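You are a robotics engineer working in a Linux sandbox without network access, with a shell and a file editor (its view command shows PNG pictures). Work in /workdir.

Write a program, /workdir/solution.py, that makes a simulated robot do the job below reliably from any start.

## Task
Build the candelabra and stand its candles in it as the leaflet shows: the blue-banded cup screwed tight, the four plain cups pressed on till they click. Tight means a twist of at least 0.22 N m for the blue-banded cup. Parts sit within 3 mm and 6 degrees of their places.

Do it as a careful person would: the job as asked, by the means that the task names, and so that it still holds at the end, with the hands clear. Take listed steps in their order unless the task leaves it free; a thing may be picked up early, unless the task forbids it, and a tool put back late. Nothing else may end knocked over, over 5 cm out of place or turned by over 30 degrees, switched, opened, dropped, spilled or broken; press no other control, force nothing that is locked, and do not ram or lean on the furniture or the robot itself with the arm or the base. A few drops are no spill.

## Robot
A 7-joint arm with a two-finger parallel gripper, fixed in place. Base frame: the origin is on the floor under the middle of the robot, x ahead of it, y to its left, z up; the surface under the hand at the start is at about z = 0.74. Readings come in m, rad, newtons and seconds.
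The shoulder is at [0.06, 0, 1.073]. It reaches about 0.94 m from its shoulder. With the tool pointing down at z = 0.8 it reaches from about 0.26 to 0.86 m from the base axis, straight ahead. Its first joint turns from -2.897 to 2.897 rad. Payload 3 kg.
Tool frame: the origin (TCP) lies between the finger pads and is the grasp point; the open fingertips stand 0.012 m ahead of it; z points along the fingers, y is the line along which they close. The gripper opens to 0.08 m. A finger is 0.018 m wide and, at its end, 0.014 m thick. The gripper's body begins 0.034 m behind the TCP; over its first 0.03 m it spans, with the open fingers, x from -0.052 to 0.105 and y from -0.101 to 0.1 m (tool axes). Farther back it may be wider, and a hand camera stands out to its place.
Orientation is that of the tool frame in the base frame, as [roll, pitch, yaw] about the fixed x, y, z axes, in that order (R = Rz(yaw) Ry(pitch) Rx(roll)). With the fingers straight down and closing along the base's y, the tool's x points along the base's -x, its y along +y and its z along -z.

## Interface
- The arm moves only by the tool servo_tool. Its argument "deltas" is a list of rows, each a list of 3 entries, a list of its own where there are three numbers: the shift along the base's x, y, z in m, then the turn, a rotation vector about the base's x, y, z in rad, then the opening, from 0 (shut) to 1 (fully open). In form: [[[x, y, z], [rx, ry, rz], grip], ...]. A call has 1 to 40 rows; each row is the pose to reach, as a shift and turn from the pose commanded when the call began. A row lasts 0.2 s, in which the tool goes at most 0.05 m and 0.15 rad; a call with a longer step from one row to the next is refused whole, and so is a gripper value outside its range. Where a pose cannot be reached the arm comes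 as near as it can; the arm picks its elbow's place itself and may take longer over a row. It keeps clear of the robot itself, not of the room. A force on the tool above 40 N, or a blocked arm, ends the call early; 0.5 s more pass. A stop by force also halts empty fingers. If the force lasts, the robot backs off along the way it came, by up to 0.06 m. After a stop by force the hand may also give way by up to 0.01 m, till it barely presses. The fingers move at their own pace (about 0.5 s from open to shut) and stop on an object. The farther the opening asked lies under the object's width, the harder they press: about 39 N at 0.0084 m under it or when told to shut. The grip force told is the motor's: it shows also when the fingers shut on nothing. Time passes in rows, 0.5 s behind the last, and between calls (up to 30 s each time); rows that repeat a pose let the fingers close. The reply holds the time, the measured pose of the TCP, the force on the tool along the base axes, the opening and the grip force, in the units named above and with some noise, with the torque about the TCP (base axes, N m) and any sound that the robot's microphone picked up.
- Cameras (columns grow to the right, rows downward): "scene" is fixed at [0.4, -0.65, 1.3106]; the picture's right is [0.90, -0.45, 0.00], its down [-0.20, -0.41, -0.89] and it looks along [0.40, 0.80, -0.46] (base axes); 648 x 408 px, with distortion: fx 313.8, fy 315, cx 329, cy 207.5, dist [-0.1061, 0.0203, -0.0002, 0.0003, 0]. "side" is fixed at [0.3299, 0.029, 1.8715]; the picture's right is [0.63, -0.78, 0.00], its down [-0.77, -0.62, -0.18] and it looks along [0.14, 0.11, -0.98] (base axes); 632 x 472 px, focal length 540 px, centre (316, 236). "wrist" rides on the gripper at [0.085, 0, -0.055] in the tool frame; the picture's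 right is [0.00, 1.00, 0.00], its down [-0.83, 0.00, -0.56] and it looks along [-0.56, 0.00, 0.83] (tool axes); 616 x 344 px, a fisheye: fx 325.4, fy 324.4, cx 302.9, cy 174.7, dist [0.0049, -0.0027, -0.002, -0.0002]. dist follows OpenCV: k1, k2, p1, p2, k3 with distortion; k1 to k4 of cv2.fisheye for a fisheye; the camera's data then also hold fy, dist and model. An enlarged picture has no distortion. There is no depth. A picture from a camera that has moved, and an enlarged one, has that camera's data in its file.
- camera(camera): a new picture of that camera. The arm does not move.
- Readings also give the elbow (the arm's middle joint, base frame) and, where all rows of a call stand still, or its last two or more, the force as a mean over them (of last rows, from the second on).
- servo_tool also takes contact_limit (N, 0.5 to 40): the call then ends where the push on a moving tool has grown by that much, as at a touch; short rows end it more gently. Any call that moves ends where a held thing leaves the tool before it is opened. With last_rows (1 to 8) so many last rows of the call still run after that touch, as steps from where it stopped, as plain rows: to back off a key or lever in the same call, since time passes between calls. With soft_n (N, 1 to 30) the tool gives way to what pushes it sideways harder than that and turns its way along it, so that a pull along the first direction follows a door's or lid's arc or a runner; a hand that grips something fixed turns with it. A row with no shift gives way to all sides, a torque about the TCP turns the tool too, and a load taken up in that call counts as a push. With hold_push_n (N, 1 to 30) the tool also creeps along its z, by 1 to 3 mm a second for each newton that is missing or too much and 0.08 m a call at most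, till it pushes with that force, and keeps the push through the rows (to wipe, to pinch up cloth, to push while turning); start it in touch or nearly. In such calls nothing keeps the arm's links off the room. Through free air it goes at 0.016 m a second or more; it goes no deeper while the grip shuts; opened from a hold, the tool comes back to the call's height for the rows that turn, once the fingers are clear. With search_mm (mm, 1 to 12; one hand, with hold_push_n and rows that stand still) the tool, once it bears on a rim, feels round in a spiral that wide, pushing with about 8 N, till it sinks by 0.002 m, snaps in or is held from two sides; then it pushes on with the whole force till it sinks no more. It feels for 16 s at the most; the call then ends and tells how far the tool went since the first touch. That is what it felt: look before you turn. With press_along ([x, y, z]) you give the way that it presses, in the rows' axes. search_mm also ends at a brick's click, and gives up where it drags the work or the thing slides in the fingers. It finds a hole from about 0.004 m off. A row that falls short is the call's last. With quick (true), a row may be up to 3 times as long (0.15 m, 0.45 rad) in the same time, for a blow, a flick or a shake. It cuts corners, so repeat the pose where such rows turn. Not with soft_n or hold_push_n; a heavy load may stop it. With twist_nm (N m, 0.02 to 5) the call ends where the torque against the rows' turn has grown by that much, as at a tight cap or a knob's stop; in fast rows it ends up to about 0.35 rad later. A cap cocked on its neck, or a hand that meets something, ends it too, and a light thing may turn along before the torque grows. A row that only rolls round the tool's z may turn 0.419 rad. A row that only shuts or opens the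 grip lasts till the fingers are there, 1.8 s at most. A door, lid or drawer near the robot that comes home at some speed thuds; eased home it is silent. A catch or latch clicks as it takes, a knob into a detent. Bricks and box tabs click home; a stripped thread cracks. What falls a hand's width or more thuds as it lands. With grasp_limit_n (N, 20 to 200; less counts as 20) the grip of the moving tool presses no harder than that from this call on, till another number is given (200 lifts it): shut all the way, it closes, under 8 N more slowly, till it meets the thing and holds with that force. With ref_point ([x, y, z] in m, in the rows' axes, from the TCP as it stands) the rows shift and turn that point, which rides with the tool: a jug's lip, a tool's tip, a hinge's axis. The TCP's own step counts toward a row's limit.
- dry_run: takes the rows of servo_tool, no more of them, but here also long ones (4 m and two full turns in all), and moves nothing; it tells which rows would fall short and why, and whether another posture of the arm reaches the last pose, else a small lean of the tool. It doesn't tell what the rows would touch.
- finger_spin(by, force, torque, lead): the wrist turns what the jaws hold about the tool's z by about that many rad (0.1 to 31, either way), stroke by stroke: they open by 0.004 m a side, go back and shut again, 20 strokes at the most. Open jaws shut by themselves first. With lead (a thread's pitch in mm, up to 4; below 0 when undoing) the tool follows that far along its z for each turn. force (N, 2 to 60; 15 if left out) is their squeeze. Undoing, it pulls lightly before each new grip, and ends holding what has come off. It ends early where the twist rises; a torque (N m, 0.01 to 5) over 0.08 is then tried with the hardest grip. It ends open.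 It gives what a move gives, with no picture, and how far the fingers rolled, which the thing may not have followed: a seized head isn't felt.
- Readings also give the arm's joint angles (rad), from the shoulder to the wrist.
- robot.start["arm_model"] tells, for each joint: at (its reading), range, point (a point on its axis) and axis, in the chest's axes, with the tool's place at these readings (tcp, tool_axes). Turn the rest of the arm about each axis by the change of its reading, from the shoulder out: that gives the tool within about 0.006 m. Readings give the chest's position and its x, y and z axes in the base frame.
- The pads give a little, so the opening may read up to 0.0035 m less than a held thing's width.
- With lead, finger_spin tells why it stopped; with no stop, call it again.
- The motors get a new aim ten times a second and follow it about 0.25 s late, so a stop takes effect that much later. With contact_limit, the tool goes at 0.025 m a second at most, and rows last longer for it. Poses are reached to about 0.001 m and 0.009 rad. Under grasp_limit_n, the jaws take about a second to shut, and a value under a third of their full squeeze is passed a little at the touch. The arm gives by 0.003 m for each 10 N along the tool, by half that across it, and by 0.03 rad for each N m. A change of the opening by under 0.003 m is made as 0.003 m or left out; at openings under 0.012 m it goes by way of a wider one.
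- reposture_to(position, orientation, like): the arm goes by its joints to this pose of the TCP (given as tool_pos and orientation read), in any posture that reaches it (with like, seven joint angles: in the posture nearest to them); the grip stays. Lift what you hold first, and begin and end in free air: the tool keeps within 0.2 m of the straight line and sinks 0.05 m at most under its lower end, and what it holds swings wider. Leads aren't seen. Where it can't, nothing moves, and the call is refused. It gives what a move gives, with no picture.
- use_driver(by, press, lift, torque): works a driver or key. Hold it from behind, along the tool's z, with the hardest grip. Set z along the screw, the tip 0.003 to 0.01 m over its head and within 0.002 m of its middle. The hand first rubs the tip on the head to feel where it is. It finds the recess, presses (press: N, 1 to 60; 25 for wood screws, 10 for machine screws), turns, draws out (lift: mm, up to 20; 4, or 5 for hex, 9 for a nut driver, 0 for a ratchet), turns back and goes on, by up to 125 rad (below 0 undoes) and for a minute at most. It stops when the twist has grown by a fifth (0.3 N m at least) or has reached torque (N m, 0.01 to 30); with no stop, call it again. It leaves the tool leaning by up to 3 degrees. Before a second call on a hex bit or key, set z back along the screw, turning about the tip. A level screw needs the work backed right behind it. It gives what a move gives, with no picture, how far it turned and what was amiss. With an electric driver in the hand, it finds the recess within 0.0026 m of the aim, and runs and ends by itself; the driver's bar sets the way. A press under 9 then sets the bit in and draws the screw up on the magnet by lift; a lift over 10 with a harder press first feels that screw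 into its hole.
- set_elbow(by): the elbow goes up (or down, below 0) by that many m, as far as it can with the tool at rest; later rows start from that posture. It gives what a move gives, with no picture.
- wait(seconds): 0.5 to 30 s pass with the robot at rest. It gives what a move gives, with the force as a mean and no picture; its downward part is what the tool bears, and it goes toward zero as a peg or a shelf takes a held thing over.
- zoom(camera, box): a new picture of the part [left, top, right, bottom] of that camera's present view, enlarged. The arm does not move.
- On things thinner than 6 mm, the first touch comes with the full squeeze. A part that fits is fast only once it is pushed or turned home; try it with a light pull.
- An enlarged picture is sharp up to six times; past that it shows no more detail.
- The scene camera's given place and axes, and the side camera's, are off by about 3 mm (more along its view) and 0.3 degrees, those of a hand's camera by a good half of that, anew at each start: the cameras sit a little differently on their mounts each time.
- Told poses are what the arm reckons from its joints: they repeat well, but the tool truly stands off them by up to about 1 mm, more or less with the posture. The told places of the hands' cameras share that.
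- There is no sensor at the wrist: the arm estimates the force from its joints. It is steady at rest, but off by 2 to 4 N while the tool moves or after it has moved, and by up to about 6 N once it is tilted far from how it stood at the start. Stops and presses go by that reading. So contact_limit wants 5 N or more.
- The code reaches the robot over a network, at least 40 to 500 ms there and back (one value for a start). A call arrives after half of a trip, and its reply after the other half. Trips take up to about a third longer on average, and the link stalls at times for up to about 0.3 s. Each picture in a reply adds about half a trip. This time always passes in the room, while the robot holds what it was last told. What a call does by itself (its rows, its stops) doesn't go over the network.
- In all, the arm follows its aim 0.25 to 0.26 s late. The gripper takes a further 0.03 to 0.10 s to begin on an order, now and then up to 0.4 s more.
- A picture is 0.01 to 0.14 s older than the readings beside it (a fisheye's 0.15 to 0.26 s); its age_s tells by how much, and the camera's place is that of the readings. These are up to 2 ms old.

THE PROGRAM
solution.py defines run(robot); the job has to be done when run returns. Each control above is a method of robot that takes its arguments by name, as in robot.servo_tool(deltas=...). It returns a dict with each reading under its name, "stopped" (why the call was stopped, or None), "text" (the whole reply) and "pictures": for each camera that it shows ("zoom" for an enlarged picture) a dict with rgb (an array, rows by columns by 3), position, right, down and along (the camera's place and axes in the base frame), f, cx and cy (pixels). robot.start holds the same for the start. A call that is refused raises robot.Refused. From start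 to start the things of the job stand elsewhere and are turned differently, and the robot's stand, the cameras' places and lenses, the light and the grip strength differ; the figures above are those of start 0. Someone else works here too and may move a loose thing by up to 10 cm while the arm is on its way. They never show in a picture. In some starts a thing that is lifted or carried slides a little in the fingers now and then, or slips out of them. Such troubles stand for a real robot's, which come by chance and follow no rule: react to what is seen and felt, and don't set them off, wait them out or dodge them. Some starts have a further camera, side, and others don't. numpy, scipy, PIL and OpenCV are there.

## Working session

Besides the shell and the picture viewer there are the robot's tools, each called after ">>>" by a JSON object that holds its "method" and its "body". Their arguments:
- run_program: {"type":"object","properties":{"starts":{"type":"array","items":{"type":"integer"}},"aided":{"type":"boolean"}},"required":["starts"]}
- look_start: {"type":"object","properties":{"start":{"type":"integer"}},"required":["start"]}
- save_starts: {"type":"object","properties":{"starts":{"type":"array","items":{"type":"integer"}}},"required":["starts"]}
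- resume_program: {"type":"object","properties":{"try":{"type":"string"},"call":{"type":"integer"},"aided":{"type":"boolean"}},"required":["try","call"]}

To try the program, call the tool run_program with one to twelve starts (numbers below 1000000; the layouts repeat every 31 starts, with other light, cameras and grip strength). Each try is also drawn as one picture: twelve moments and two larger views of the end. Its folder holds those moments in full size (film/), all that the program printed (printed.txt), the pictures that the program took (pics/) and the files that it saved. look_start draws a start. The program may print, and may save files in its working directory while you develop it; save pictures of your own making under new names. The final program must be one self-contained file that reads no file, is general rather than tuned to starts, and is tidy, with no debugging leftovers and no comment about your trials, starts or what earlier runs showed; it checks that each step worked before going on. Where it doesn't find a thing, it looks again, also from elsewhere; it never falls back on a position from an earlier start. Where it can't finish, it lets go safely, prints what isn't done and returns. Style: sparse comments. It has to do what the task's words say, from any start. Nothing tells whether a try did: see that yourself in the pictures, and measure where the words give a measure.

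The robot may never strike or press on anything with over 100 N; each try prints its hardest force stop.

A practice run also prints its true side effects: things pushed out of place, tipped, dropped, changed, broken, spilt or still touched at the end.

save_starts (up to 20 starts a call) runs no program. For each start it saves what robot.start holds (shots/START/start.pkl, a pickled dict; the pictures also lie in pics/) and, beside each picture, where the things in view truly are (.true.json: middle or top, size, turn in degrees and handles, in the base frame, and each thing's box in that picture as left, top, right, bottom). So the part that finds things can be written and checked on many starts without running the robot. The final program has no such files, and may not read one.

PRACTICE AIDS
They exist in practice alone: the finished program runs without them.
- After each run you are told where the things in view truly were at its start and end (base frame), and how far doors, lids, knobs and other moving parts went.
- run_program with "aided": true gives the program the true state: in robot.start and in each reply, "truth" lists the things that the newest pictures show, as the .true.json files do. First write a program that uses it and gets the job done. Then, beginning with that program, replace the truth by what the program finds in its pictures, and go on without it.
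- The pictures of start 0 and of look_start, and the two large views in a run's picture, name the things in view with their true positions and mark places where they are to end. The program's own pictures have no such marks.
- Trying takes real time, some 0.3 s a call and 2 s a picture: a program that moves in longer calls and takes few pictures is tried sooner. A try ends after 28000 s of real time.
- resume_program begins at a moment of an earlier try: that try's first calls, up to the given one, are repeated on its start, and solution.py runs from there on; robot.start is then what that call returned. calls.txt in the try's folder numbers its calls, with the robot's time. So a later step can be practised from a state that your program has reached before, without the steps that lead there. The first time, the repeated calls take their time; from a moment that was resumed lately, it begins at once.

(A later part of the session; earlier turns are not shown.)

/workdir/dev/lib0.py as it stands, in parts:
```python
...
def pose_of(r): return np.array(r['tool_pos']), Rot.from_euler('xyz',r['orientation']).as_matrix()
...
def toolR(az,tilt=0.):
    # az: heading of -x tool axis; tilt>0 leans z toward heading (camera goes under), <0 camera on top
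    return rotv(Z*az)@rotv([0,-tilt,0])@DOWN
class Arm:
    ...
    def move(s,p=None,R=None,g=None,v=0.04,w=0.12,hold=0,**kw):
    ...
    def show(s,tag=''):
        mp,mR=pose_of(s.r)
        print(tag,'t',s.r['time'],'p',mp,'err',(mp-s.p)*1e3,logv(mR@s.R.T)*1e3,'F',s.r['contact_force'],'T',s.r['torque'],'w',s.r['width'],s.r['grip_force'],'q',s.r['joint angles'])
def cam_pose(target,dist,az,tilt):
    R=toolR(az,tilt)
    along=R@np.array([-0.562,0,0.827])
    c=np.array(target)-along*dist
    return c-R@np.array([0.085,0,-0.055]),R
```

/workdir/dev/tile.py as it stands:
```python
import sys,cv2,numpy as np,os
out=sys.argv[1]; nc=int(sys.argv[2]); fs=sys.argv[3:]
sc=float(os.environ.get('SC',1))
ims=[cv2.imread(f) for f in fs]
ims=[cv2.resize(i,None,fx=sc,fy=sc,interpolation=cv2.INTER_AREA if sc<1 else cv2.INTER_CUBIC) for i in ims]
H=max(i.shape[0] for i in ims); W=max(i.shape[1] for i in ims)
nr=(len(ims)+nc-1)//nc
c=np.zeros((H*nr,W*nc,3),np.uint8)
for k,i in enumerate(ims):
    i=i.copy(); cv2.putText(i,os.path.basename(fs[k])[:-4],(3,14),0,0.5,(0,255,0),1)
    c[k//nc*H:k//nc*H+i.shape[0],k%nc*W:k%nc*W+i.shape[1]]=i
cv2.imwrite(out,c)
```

View /workdir/dev/t.png

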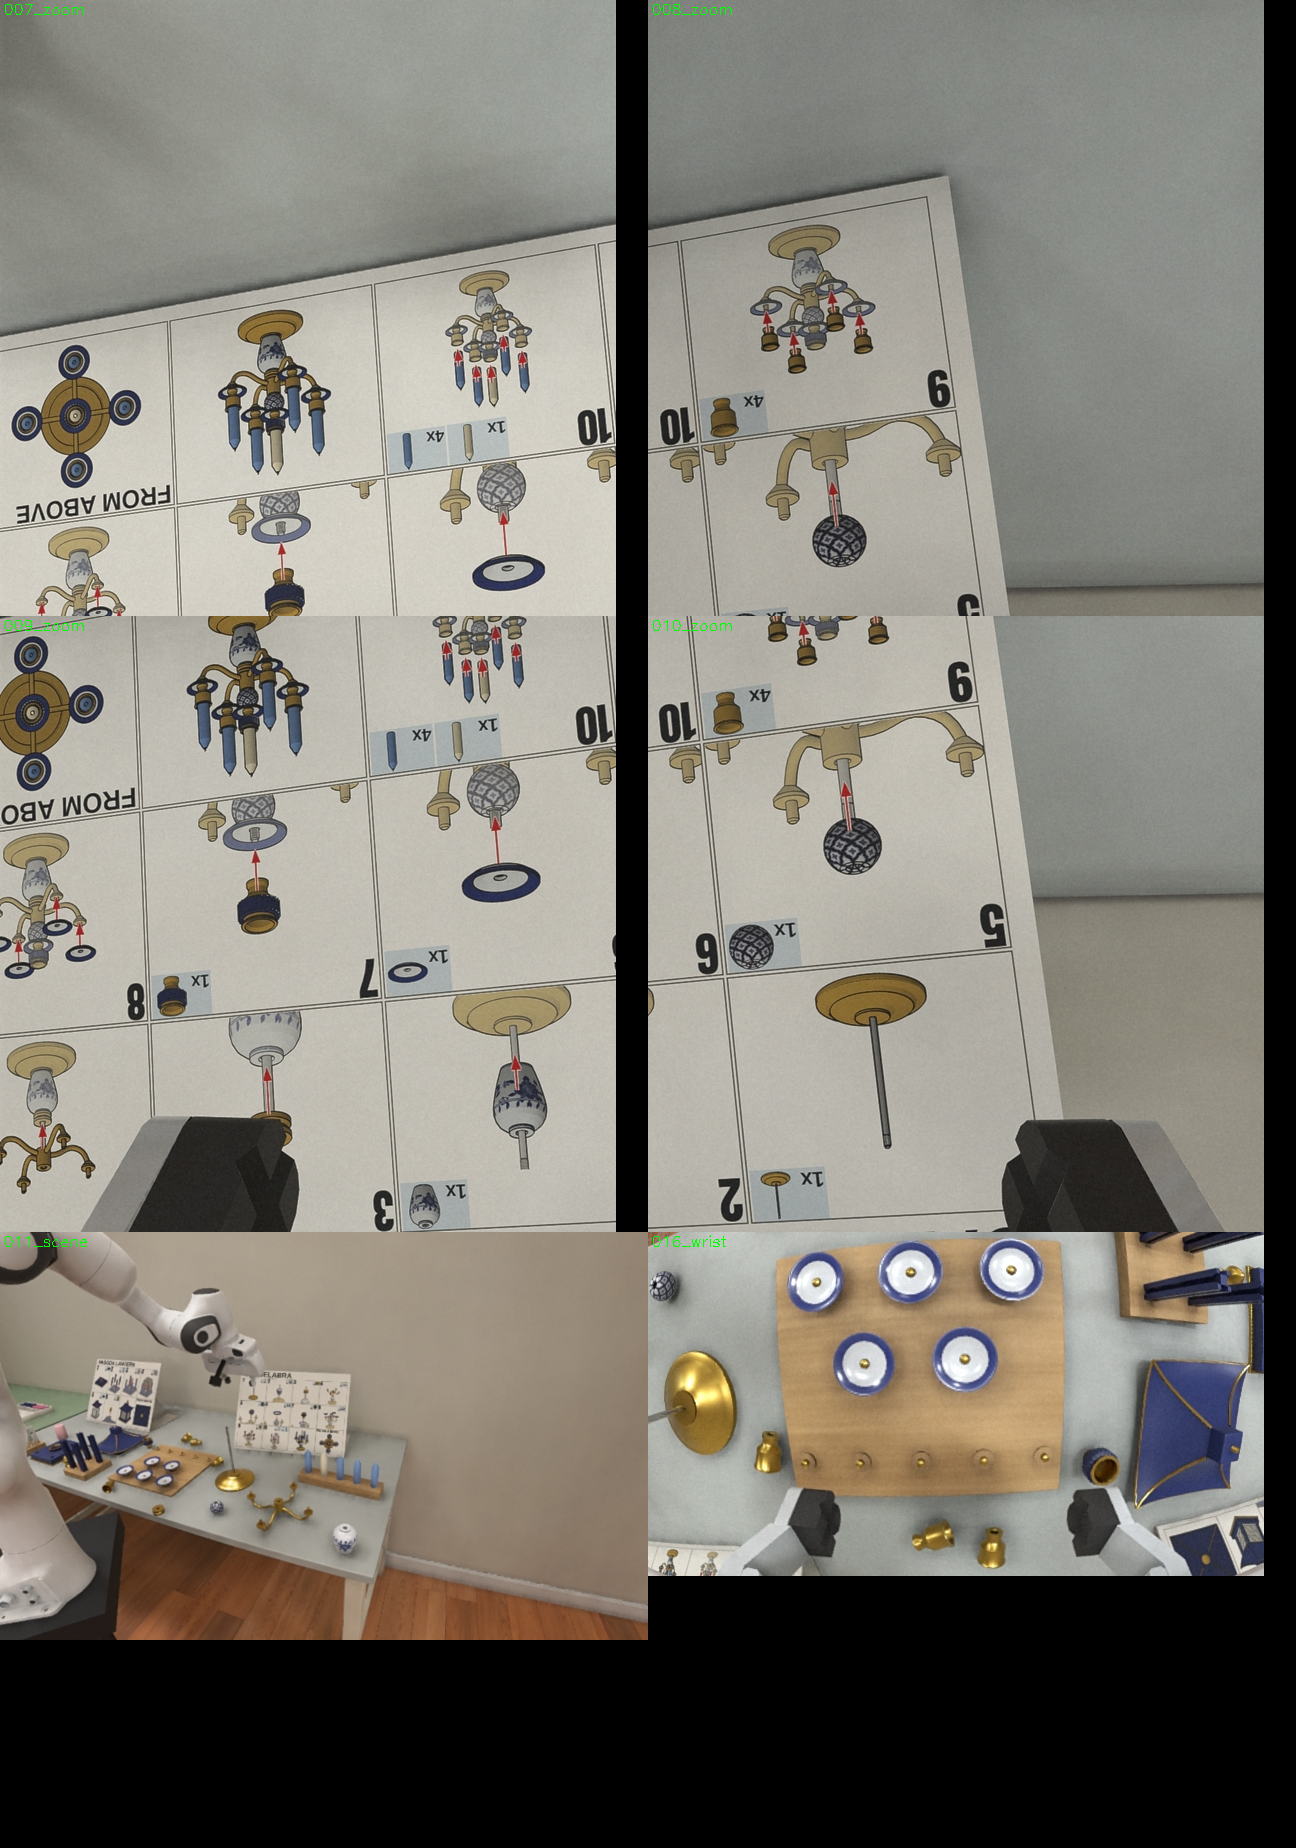

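```bash
cd /workdir; cat >> dev/lib0.py <<'EOF'
def fish_px(p,R,X):
    c=p+R@np.array([0.085,0,-0.055]); d=R.T@(np.array(X)-c)
    x=d[1]; y=d@np.array([-0.827,0,-0.562]); z=d@np.array([-0.562,0,0.827])
    r=np.hypot(x,y)+1e-12; th=np.arctan2(r,z)
    return 302.9+325.4*th*x/r,174.7+324.4*th*y/r,np.linalg.norm(d)
def zoom_at(a,X,rad):
    p,R=pose_of(a.r); u,v,d=fish_px(p,R,X); h=max(325*rad/d,20)
    return a.robot.zoom(camera='wrist',box=[int(max(0,u-h)),int(max(0,v-h)),int(min(616,u+h)),int(min(344,v+h))])
def hop(a,p,R,h=1.06):
    a.move([a.p[0],a.p[1],max(h,a.p[2])]); a.move([p[0],p[1],max(h,p[2])],R); a.move(p,R,hold=2)
EOF
cat dev/lib0.py > solution.py; cat >> solution.py <<'EOF'
def run(robot):
    a=Arm(robot)
    def look(X,rad,dist,az,tilt):
        p,R=cam_pose(X,dist,np.radians(az),tilt); hop(a,p,R); a.show(str(X)); zoom_at(a,X,rad)
    look([0.679,-0.179,0.775],0.045,0.2,-20,0.45)
    look([0.679,-0.179,0.79],0.035,0.2,-20,-0.55)
    look([0.582,0.012,0.77],0.11,0.3,-48,-0.55)
    zoom_at(a,[0.582,0.012,0.785],0.03)
    look([0.582,0.012,0.77],0.11,0.30,-48,0.55)
    zoom_at(a,[0.582,0.012,0.77],0.03)
    zoom_at(a,[0.582+0.088*np.cos(np.radians(42)),0.012+0.088*np.sin(np.radians(42)),0.78],0.03)
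    zoom_at(a,[0.582+0.088*np.cos(np.radians(132)),0.012+0.088*np.sin(np.radians(132)),0.78],0.03)
    look([0.793,0.054,0.80],0.07,0.25,10,0.45)
    look([0.506,0.229,0.83],0.12,0.35,-10,0.45)
    zoom_at(a,[0.506,0.229,0.92],0.025)
    zoom_at(a,[0.506,0.229,0.75],0.07)
    look([0.428,0.095,0.756],0.025,0.2,-10,0.35)
    look([0.428,0.095,0.756],0.025,0.2,-10,-0.55)
    look([0.274,0.164,0.747],0.025,0.2,90,0.35)
    look([0.274,0.164,0.747],0.025,0.2,30,-0.55)
    look([0.298,0.281,0.765],0.04,0.22,90,0.5)
    look([0.298,0.281,0.765],0.04,0.2,45,-0.55)
    look([0.383,0.588,0.754],0.03,0.17,45,-0.55)
    look([0.383,0.588,0.754],0.03,0.2,125,0.4)
    robot.camera(camera='wrist')
    look([0.235,0.585,0.76],0.04,0.22,60,0.4)
    robot.camera(camera='wrist')
    look([0.36,0.46,0.755],0.04,0.22,45,0.5)
    robot.camera(camera='wrist')
    a.move([0.4,0.3,1.1],toolR(0))
    for g in (1,0.4,0.):
        a.move(g=g,hold=4); a.show()
        robot.camera(camera='wrist')
    a.move(g=0.4,hold=4)
    robot.zoom(camera='wrist',box=[180,200,430,344])
    for az in (0,1.0,-0.6):
        a.move([0.5,-0.2,1.1],toolR(az),hold=2); a.show()
        c=robot.start['pictures']['scene']; d=a.p+[0,0,0.06]-c['position']; u=c['cx']+c['f']*d@c['right']/(d@c['along']); v=c['cy']+c['f']*d@c['down']/(d@c['along'])
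        robot.zoom(camera='scene',box=[int(u-100),int(max(0,v-70)),int(u+100),int(v+70)])
EOF
```

```text
(no output)
```

>>> {"method": "run_program", "body": {"starts": [0]}}

```text
start 0: the program ran to its end; ended at 127 s after 88 calls; force stops 0; side effects: none; picture: runs/004_start0/film.png
truly, at the start (base frame, m): candelabra foot middle [0.506, 0.229, 0.834], turned 52.0 degrees; china stem middle [0.679, -0.179, 0.775], turned -27.0 degrees; brass collar middle [0.274, 0.164, 0.747], turned -10.0 degrees; four-armed branch middle [0.582, 0.012, 0.765], turned -48.0 degrees; china ball middle [0.428, 0.095, 0.756], turned 6.0 degrees; drip pan middle [0.175, 0.404, 0.765], turned -45.0 degrees; blue taper candle middle [0.793, 0.054, 0.796], turned -48.0 degrees; drip pan middle [0.237, 0.343, 0.765], turned -45.0 degrees; blue taper candle middle [0.828, 0.014, 0.796], turned -48.0 degrees; drip pan middle [0.298, 0.281, 0.765], turned -45.0 degrees; blue taper candle middle [0.863, -0.025, 0.796], turned -48.0 degrees; drip pan middle [0.261, 0.429, 0.765], turned -45.0 degrees; blue taper candle middle [0.722, 0.133, 0.796], turned -48.0 degrees; drip pan middle [0.323, 0.367, 0.765], turned -45.0 degrees; cream taper candle middle [0.757, 0.093, 0.796], turned -48.0 degrees; plain brass cup middle [0.383, 0.588, 0.754], turned 131.0 degrees
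truly, at the end (base frame, m): candelabra foot middle [0.506, 0.229, 0.834], turned 52.0 degrees; china stem middle [0.679, -0.179, 0.775], turned -27.0 degrees; brass collar middle [0.274, 0.164, 0.747], turned -10.0 degrees; four-armed branch middle [0.582, 0.012, 0.765], turned -48.0 degrees; china ball middle [0.428, 0.095, 0.756], turned 6.0 degrees; drip pan middle [0.175, 0.404, 0.765], turned -45.0 degrees; blue taper candle middle [0.793, 0.054, 0.796], turned -48.0 degrees; drip pan middle [0.237, 0.343, 0.765], turned -45.0 degrees; blue taper candle middle [0.828, 0.014, 0.796], turned -48.0 degrees; drip pan middle [0.298, 0.281, 0.765], turned -45.0 degrees; blue taper candle middle [0.863, -0.025, 0.796], turned -48.0 degrees; drip pan middle [0.261, 0.429, 0.765], turned -45.0 degrees; blue taper candle middle [0.722, 0.133, 0.796], turned -48.0 degrees; drip pan middle [0.323, 0.367, 0.765], turned -45.0 degrees; cream taper candle middle [0.757, 0.093, 0.796], turned -48.0 degrees; plain brass cup middle [0.383, 0.588, 0.754], turned 131.0 degrees
0.4023 0.5968 0.8992] err [0. 0. 0.] [0. 0. 0.] F [-1.4, 0.5, 0.1] T [-0.07, -0.06, 0.04] w 0.08 0.0 q [1.159, 1.302, -0.606, 0.445, 0.658, 2.014, 0.14]
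STOP None | time: 84.4 ; tool_pos: [0.4011, 0.5951, 0.931] ; orientation: [-3.142, -0.546, -2.36] ; contact_force: [1.5, -0.8, 0.6] ; torque: [-0.06, 0.3, -0.06] ; width: 0.08 ; grip_force: 0.1 ; joint angles: [1.147, 1.239, -0.527, 0.463, 0.576, 2.04, 0.154] ; elbow: [0.2301, 0.276, 1.109] ; out of reach, approached as far as the arm can: row 2 (row 2: the arm is stretched; short by 0.032 m and 0.0 rad) ; joints allow a turn about the tool's z of: [1.92, -4.014] ; chest position: [0.0002, -0.0001, 1.073] ; chest axes: [[1.0, 0.0, 0.0], [0.0, 1.0, 0.0], [0.0, 0.0, 1.0]]
[0.383, 0.588, 0.754] t 90.5 p [0.421  0.5322 0.8454] err [-1.1345  0.0898  0.3849] [-2.4259 -3.503   4.3138] F [3.8, -0.3, -1.7] T [0.2, 0.41, 0.04] w 0.08 0.2 q [1.293, 0.618, -0.412, 1.88, 0.939, 0.78, -1.941]
[0.235, 0.585, 0.76] t 97.5 p [0.1917 0.5115 0.8618] err [-0.7887  0.1317 -0.0724] [-2.7323  3.2696  2.0124] F [1.9, -1.5, -1.4] T [0.28, 0.2, 0.08] w 0.08 0.1 q [1.592, 0.283, -0.344, 2.498, -0.585, -0.012, 0.817]
[0.36, 0.46, 0.755] t 103.8 p [0.2921 0.3926 0.8481] err [-0.8889 -0.3889  0.2247] [-3.8189  1.8368  0.4337] F [1.7, 0.1, -1.2] T [0.07, 0.14, 0.04] w 0.08 0.1 q [0.351, 0.244, 0.534, 2.505, -2.026, 0.166, 2.046]
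 t 108.8 p [0.3991 0.3002 1.0999] err [-0.9  0.2 -0.1] [0.5927 0.0014 4.5927] F [1.2, -0.8, -0.5] T [0.17, 0.23, -0.14] w 0.08 0.1 q [0.466, -0.318, 0.239, 2.327, 0.082, 1.124, 0.653]
 t 111.1 p [0.3991 0.3002 1.0999] err [-0.9  0.2 -0.1] [0.5927 0.0014 4.5927] F [1.2, -0.8, -0.4] T [0.18, 0.23, -0.14] w 0.0319 0.1 q [0.466, -0.318, 0.239, 2.327, 0.082, 1.124, 0.653]
 t 113.2 p [0.3991 0.3002 1.1   ] err [-0.9  0.2  0. ] [0.5927 0.0014 4.5927] F [1.3, -0.7, -0.4] T [0.16, 0.24, -0.14] w 0.0 30.9 q [0.466, -0.318, 0.239, 2.327, 0.082, 1.124, 0.653]
 t 119.2 p [ 0.4991 -0.2005  1.1002] err [-0.9 -0.5  0.2] [1.5927 0.0037 4.5927] F [0.4, -1.0, -2.3] T [-0.07, 0.11, -0.03] w 0.0319 0.0 q [0.101, -0.246, -0.496, 2.232, -0.127, 1.129, -0.333]
 t 122.3 p [ 0.4995 -0.1995  1.0999] err [-0.5  0.5 -0.1] [1.9357 3.0266 3.5926] F [0.7, 1.5, -1.1] T [-0.09, 0.23, 0.01] w 0.0319 0.1 q [0.255, -0.269, -0.635, 2.231, -0.173, 1.14, -1.293]
 t 126.4 p [ 0.4995 -0.2005  1.1004] err [-0.5 -0.5  0.4] [ 0.1908 -2.5495  4.4089] F [1.4, 0.8, -1.8] T [-0.18, 0.28, 0.03] w 0.0319 0.0 q [0.042, -0.241, -0.44, 2.234, -0.112, 1.124, 0.257]
```

```bash
cd /workdir; cut -c1-330 runs/004_start0/printed.txt | head -30; P=runs/004_start0/pics; ls $P/*.png | wc -l; F=($(ls $P/*.png | tail -n +4)); echo ${F[@]} | sed 's#runs/004_start0/pics/##g'; python3 dev/tile.py dev/t.png 3 ${F[@]:0:9}; python3 dev/tile.py dev/t2.png 3 ${F[@]:9:9}; python3 dev/tile.py dev/t3.png 3 ${F[@]:18:7};  python3 dev/tile.py dev/t4.png 3 ${F[@]:25:9}
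```

```text
[0.679, -0.179, 0.775] t 4.5 p [ 0.6103 -0.154   0.8628] err [-0.3914  0.1377  0.3087] [ 4.7291 -1.7307 -1.0942] F [0.8, -1.5, -0.2] T [0.04, 0.06, 0.0] w 0.08 0.0 q [-0.182, 0.36, -0.115, 2.416, -0.171, -0.082, 0.246]
STOP None | time: 9.2 ; tool_pos: [0.7038, -0.1876, 1.06] ; orientation: [3.14, -0.471, 2.791] ; contact_force: [2.2, 1.0, -1.6] ; torque: [-0.13, 0.32, 0.01] ; width: 0.08 ; grip_force: 0.1 ; joint angles: [-0.281, 0.941, -0.035, 0.606, 0.054, 2.065, 0.058] ; elbow: [0.351, -0.0869, 1.1927] ; out of reach, approached as far as 
[0.679, -0.179, 0.79] t 11.2 p [ 0.7104 -0.1907  0.8984] err [-0.8742  0.0469 -0.0403] [ 0.5908 -2.3445 -2.3579] F [1.4, 2.0, -3.0] T [-0.2, 0.44, -0.05] w 0.08 0.0 q [-0.281, 1.089, -0.033, 0.757, 0.058, 1.843, 0.045]
STOP None | time: 12.9 ; tool_pos: [0.7091, -0.1909, 0.9657] ; orientation: [3.14, -0.551, 2.791] ; contact_force: [2.1, 0.0, -0.7] ; torque: [0.15, 0.28, 0.04] ; width: 0.08 ; grip_force: 0.1 ; joint angles: [-0.29, 1.129, -0.021, 0.515, 0.051, 2.047, 0.056] ; elbow: [0.367, -0.094, 1.1342] ; out of reach, approached as far as 
[0.582, 0.012, 0.77] t 16.8 p [ 0.6022 -0.01    0.9779] err [ 0.3537  0.0416 -0.4191] [-0.1661  1.6777  1.9985] F [1.4, 0.5, -2.3] T [0.16, 0.44, -0.05] w 0.08 0.2 q [-0.145, 0.332, 0.009, 1.848, 0.344, 1.414, 0.565]
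[0.582, 0.012, 0.77] t 24.0 p [0.4701 0.1397 0.8924] err [ 3.3256 -0.271   1.4742] [ 27.5905  -7.3152 -18.5986] F [3.9, -5.2, 9.6] T [0.94, -0.45, -0.5] w 0.08 0.1 q [-1.08, -0.145, 1.499, 2.658, -0.881, 0.473, 2.086]
[0.793, 0.054, 0.8] t 31.1 p [0.6789 0.0343 0.9116] err [ 0.1188  0.4399 -0.9023] [-1.9371  2.7032  1.3691] F [3.2, -0.4, -0.6] T [0.16, 0.27, 0.01] w 0.08 0.1 q [-0.164, 0.339, 0.209, 2.26, -0.03, 0.106, -0.129]
[0.506, 0.229, 0.83] t 37.3 p [0.3062 0.2645 0.9928] err [-0.3197  0.3262  0.2758] [-4.4419  3.8297 -2.4848] F [1.6, 0.3, 1.1] T [0.01, 0.31, 0.07] w 0.08 0.2 q [0.169, -0.796, 0.927, 2.902, 0.347, 0.62, 0.888]
STOP None | time: 43.8 ; tool_pos: [0.3657, 0.1063, 0.908] ; orientation: [-3.14, 0.351, 2.969] ; contact_force: [1.4, 0.3, -1.8] ; torque: [0.02, 0.1, -0.03] ; width: 0.08 ; grip_force: 0.1 ; joint angles: [0.873, -0.506, -0.737, 3.023, -1.271, 0.463, 1.475] ; elbow: [0.0381, -0.1119, 1.379] ; out of reach, approached as far as
[0.428, 0.095, 0.756] t 43.8 p [0.3657 0.1063 0.908 ] err [0. 0. 0.] [0. 0. 0.] F [1.4, 0.3, -1.8] T [0.02, 0.1, -0.03] w 0.08 0.1 q [0.873, -0.506, -0.737, 3.023, -1.271, 0.463, 1.475]
[0.428, 0.095, 0.756] t 50.0 p [0.462  0.0891 0.8643] err [ 0.1763  0.064  -0.1403] [-0.9868  2.2063 -1.2259] F [2.0, -0.9, -0.5] T [0.1, 0.22, -0.12] w 0.08 0.0 q [2.162, -0.56, -2.016, 2.302, -0.328, 1.155, 0.614]
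STOP None | time: 56.6 ; tool_pos: [0.275, 0.1003, 1.0275] ; orientation: [3.138, 0.349, -1.571] ; contact_force: [-0.1, 0.2, -3.3] ; torque: [0.08, 0.08, -0.1] ; width: 0.08 ; grip_force: 0.1 ; joint angles: [1.112, -1.721, -0.974, 3.03, -0.806, 1.487, -0.541] ; elbow: [-0.0202, -0.3169, 1.072] ; out of reach, approached as far
[0.274, 0.164, 0.747] t 56.6 p [0.275  0.1003 1.0275] err [0. 0. 0.] [0. 0. 0.] F [-0.1, 0.2, -3.3] T [0.08, 0.08, -0.1] w 0.08 0.1 q [1.112, -1.721, -0.974, 3.03, -0.806, 1.487, -0.541]
[0.274, 0.164, 0.747] t 63.0 p [0.3037 0.1817 0.8553] err [-0.0441  0.5273 -0.1403] [-2.1757  1.0525  1.8277] F [0.2, -1.6, -0.9] T [0.06, 0.23, -0.03] w 0.08 0.0 q [1.421, 0.051, -0.796, 2.649, 0.096, 1.011, 0.014]
STOP None | time: 69.4 ; tool_pos: [0.2984, 0.1863, 0.9969] ; orientation: [-3.14, 0.501, -1.567] ; contact_force: [0.6, 0.1, -1.1] ; torque: [0.07, 0.08, -0.1] ; width: 0.08 ; grip_force: 0.0 ; joint angles: [1.325, -1.45, -1.206, 3.032, -1.002, 1.023, -0.414] ; elbow: [0.059, -0.32, 1.1398] ; out of reach, approached as far as
[0.298, 0.281, 0.765] t 69.4 p [0.2984 0.1863 0.9969] err [0. 0. 0.] [0. 0. 0.] F [0.6, 0.1, -1.1] T [0.07, 0.08, -0.1] w 0.08 0.0 q [1.325, -1.45, -1.206, 3.032, -1.002, 1.023, -0.414]
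[0.298, 0.281, 0.765] t 75.7 p [0.3221 0.3055 0.8732] err [-0.1859  0.2141 -0.2403] [-5.6967  1.3783  0.08  ] F [0.1, 0.7, -2.0] T [-0.36, 0.22, -0.12] w 0.08 0.0 q [1.923, 0.464, -1.08, 2.295, 0.417, 1.248, -0.276]
STOP None | time: 80.4 ; tool_pos: [0.3945, 0.5661, 1.0593] ; orientation: [-3.14, -0.553, -2.356] ; contact_force: [0.3, -0.4, -2.0] ; torque: [-0.11, 0.11, -0.06] ; width: 0.08 ; grip_force: 0.1 ; joint angles: [1.189, 1.082, -0.74, 0.466, 0.705, 2.248, 0.119] ; elbow: [0.2261, 0.2648, 1.1671] ; out of reach, approached as far
STOP None | time: 82.8 ; tool_pos: [0.4023, 0.5968, 0.8992] ; orientation: [-3.14, -0.55, -2.358] ; contact_force: [-1.4, 0.5, 0.1] ; torque: [-0.07, -0.06, 0.04] ; width: 0.08 ; grip_force: 0.0 ; joint angles: [1.159, 1.302, -0.606, 0.445, 0.658, 2.014, 0.14] ; elbow: [0.232, 0.277, 1.0921] ; out of reach, approached as far as 
[0.383, 0.588, 0.754] t 82.8 p [0.4023 0.5968 0.8992] err [0. 0. 0.] [0. 0. 0.] F [-1.4, 0.5, 0.1] T [-0.07, -0.06, 0.04] w 0.08 0.0 q [1.159, 1.302, -0.606, 0.445, 0.658, 2.014, 0.14]
STOP None | time: 84.4 ; tool_pos: [0.4011, 0.5951, 0.931] ; orientation: [-3.142, -0.546, -2.36] ; contact_force: [1.5, -0.8, 0.6] ; torque: [-0.06, 0.3, -0.06] ; width: 0.08 ; grip_force: 0.1 ; joint angles: [1.147, 1.239, -0.527, 0.463, 0.576, 2.04, 0.154] ; elbow: [0.2301, 0.276, 1.109] ; out of reach, approached as far as t
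[0.383, 0.588, 0.754] t 90.5 p [0.421  0.5322 0.8454] err [-1.1345  0.0898  0.3849] [-2.4259 -3.503   4.3138] F [3.8, -0.3, -1.7] T [0.2, 0.41, 0.04] w 0.08 0.2 q [1.293, 0.618, -0.412, 1.88, 0.939, 0.78, -1.941]
[0.235, 0.585, 0.76] t 97.5 p [0.1917 0.5115 0.8618] err [-0.7887  0.1317 -0.0724] [-2.7323  3.2696  2.0124] F [1.9, -1.5, -1.4] T [0.28, 0.2, 0.08] w 0.08 0.1 q [1.592, 0.283, -0.344, 2.498, -0.585, -0.012, 0.817]
[0.36, 0.46, 0.755] t 103.8 p [0.2921 0.3926 0.8481] err [-0.8889 -0.3889  0.2247] [-3.8189  1.8368  0.4337] F [1.7, 0.1, -1.2] T [0.07, 0.14, 0.04] w 0.08 0.1 q [0.351, 0.244, 0.534, 2.505, -2.026, 0.166, 2.046]
 t 108.8 p [0.3991 0.3002 1.0999] err [-0.9  0.2 -0.1] [0.5927 0.0014 4.5927] F [1.2, -0.8, -0.5] T [0.17, 0.23, -0.14] w 0.08 0.1 q [0.466, -0.318, 0.239, 2.327, 0.082, 1.124, 0.653]
 t 111.1 p [0.3991 0.3002 1.0999] err [-0.9  0.2 -0.1] [0.5927 0.0014 4.5927] F [1.2, -0.8, -0.4] T [0.18, 0.23, -0.14] w 0.0319 0.1 q [0.466, -0.318, 0.239, 2.327, 0.082, 1.124, 0.653]
 t 113.2 p [0.3991 0.3002 1.1   ] err [-0.9  0.2  0. ] [0.5927 0.0014 4.5927] F [1.3, -0.7, -0.4] T [0.16, 0.24, -0.14] w 0.0 30.9 q [0.466, -0.318, 0.239, 2.327, 0.082, 1.124, 0.653]
 t 119.2 p [ 0.4991 -0.2005  1.1002] err [-0.9 -0.5  0.2] [1.5927 0.0037 4.5927] F [0.4, -1.0, -2.3] T [-0.07, 0.11, -0.03] w 0.0319 0.0 q [0.101, -0.246, -0.496, 2.232, -0.127, 1.129, -0.333]
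 t 122.3 p [ 0.4995 -0.1995  1.0999] err [-0.5  0.5 -0.1] [1.9357 3.0266 3.5926] F [0.7, 1.5, -1.1] T [-0.09, 0.23, 0.01] w 0.0319 0.1 q [0.255, -0.269, -0.635, 2.231, -0.173, 1.14, -1.293]
 t 126.4 p [ 0.4995 -0.2005  1.1004] err [-0.5 -0.5  0.4] [ 0.1908 -2.5495  4.4089] F [1.4, 0.8, -1.8] T [-0.18, 0.28, 0.03] w 0.0319 0.0 q [0.042, -0.241, -0.44, 2.234, -0.112, 1.124, 0.257]
35
004_zoom.png 009_zoom.png 014_zoom.png 015_zoom.png 021_zoom.png 022_zoom.png 023_zoom.png 024_zoom.png 029_zoom.png 034_zoom.png 035_zoom.png 036_zoom.png 041_zoom.png 046_zoom.png 051_zoom.png 056_zoom.png 061_zoom.png 066_zoom.png 071_zoom.png 076_zoom.png 077_wrist.png 082_zoom.png 083_wrist.png 088_zoom.png 089_wrist.png 093_wrist.png 095_wrist.png 098_wrist.png 100_zoom.png 103_zoom.png 105_zoom.png 108_zoom.png
```

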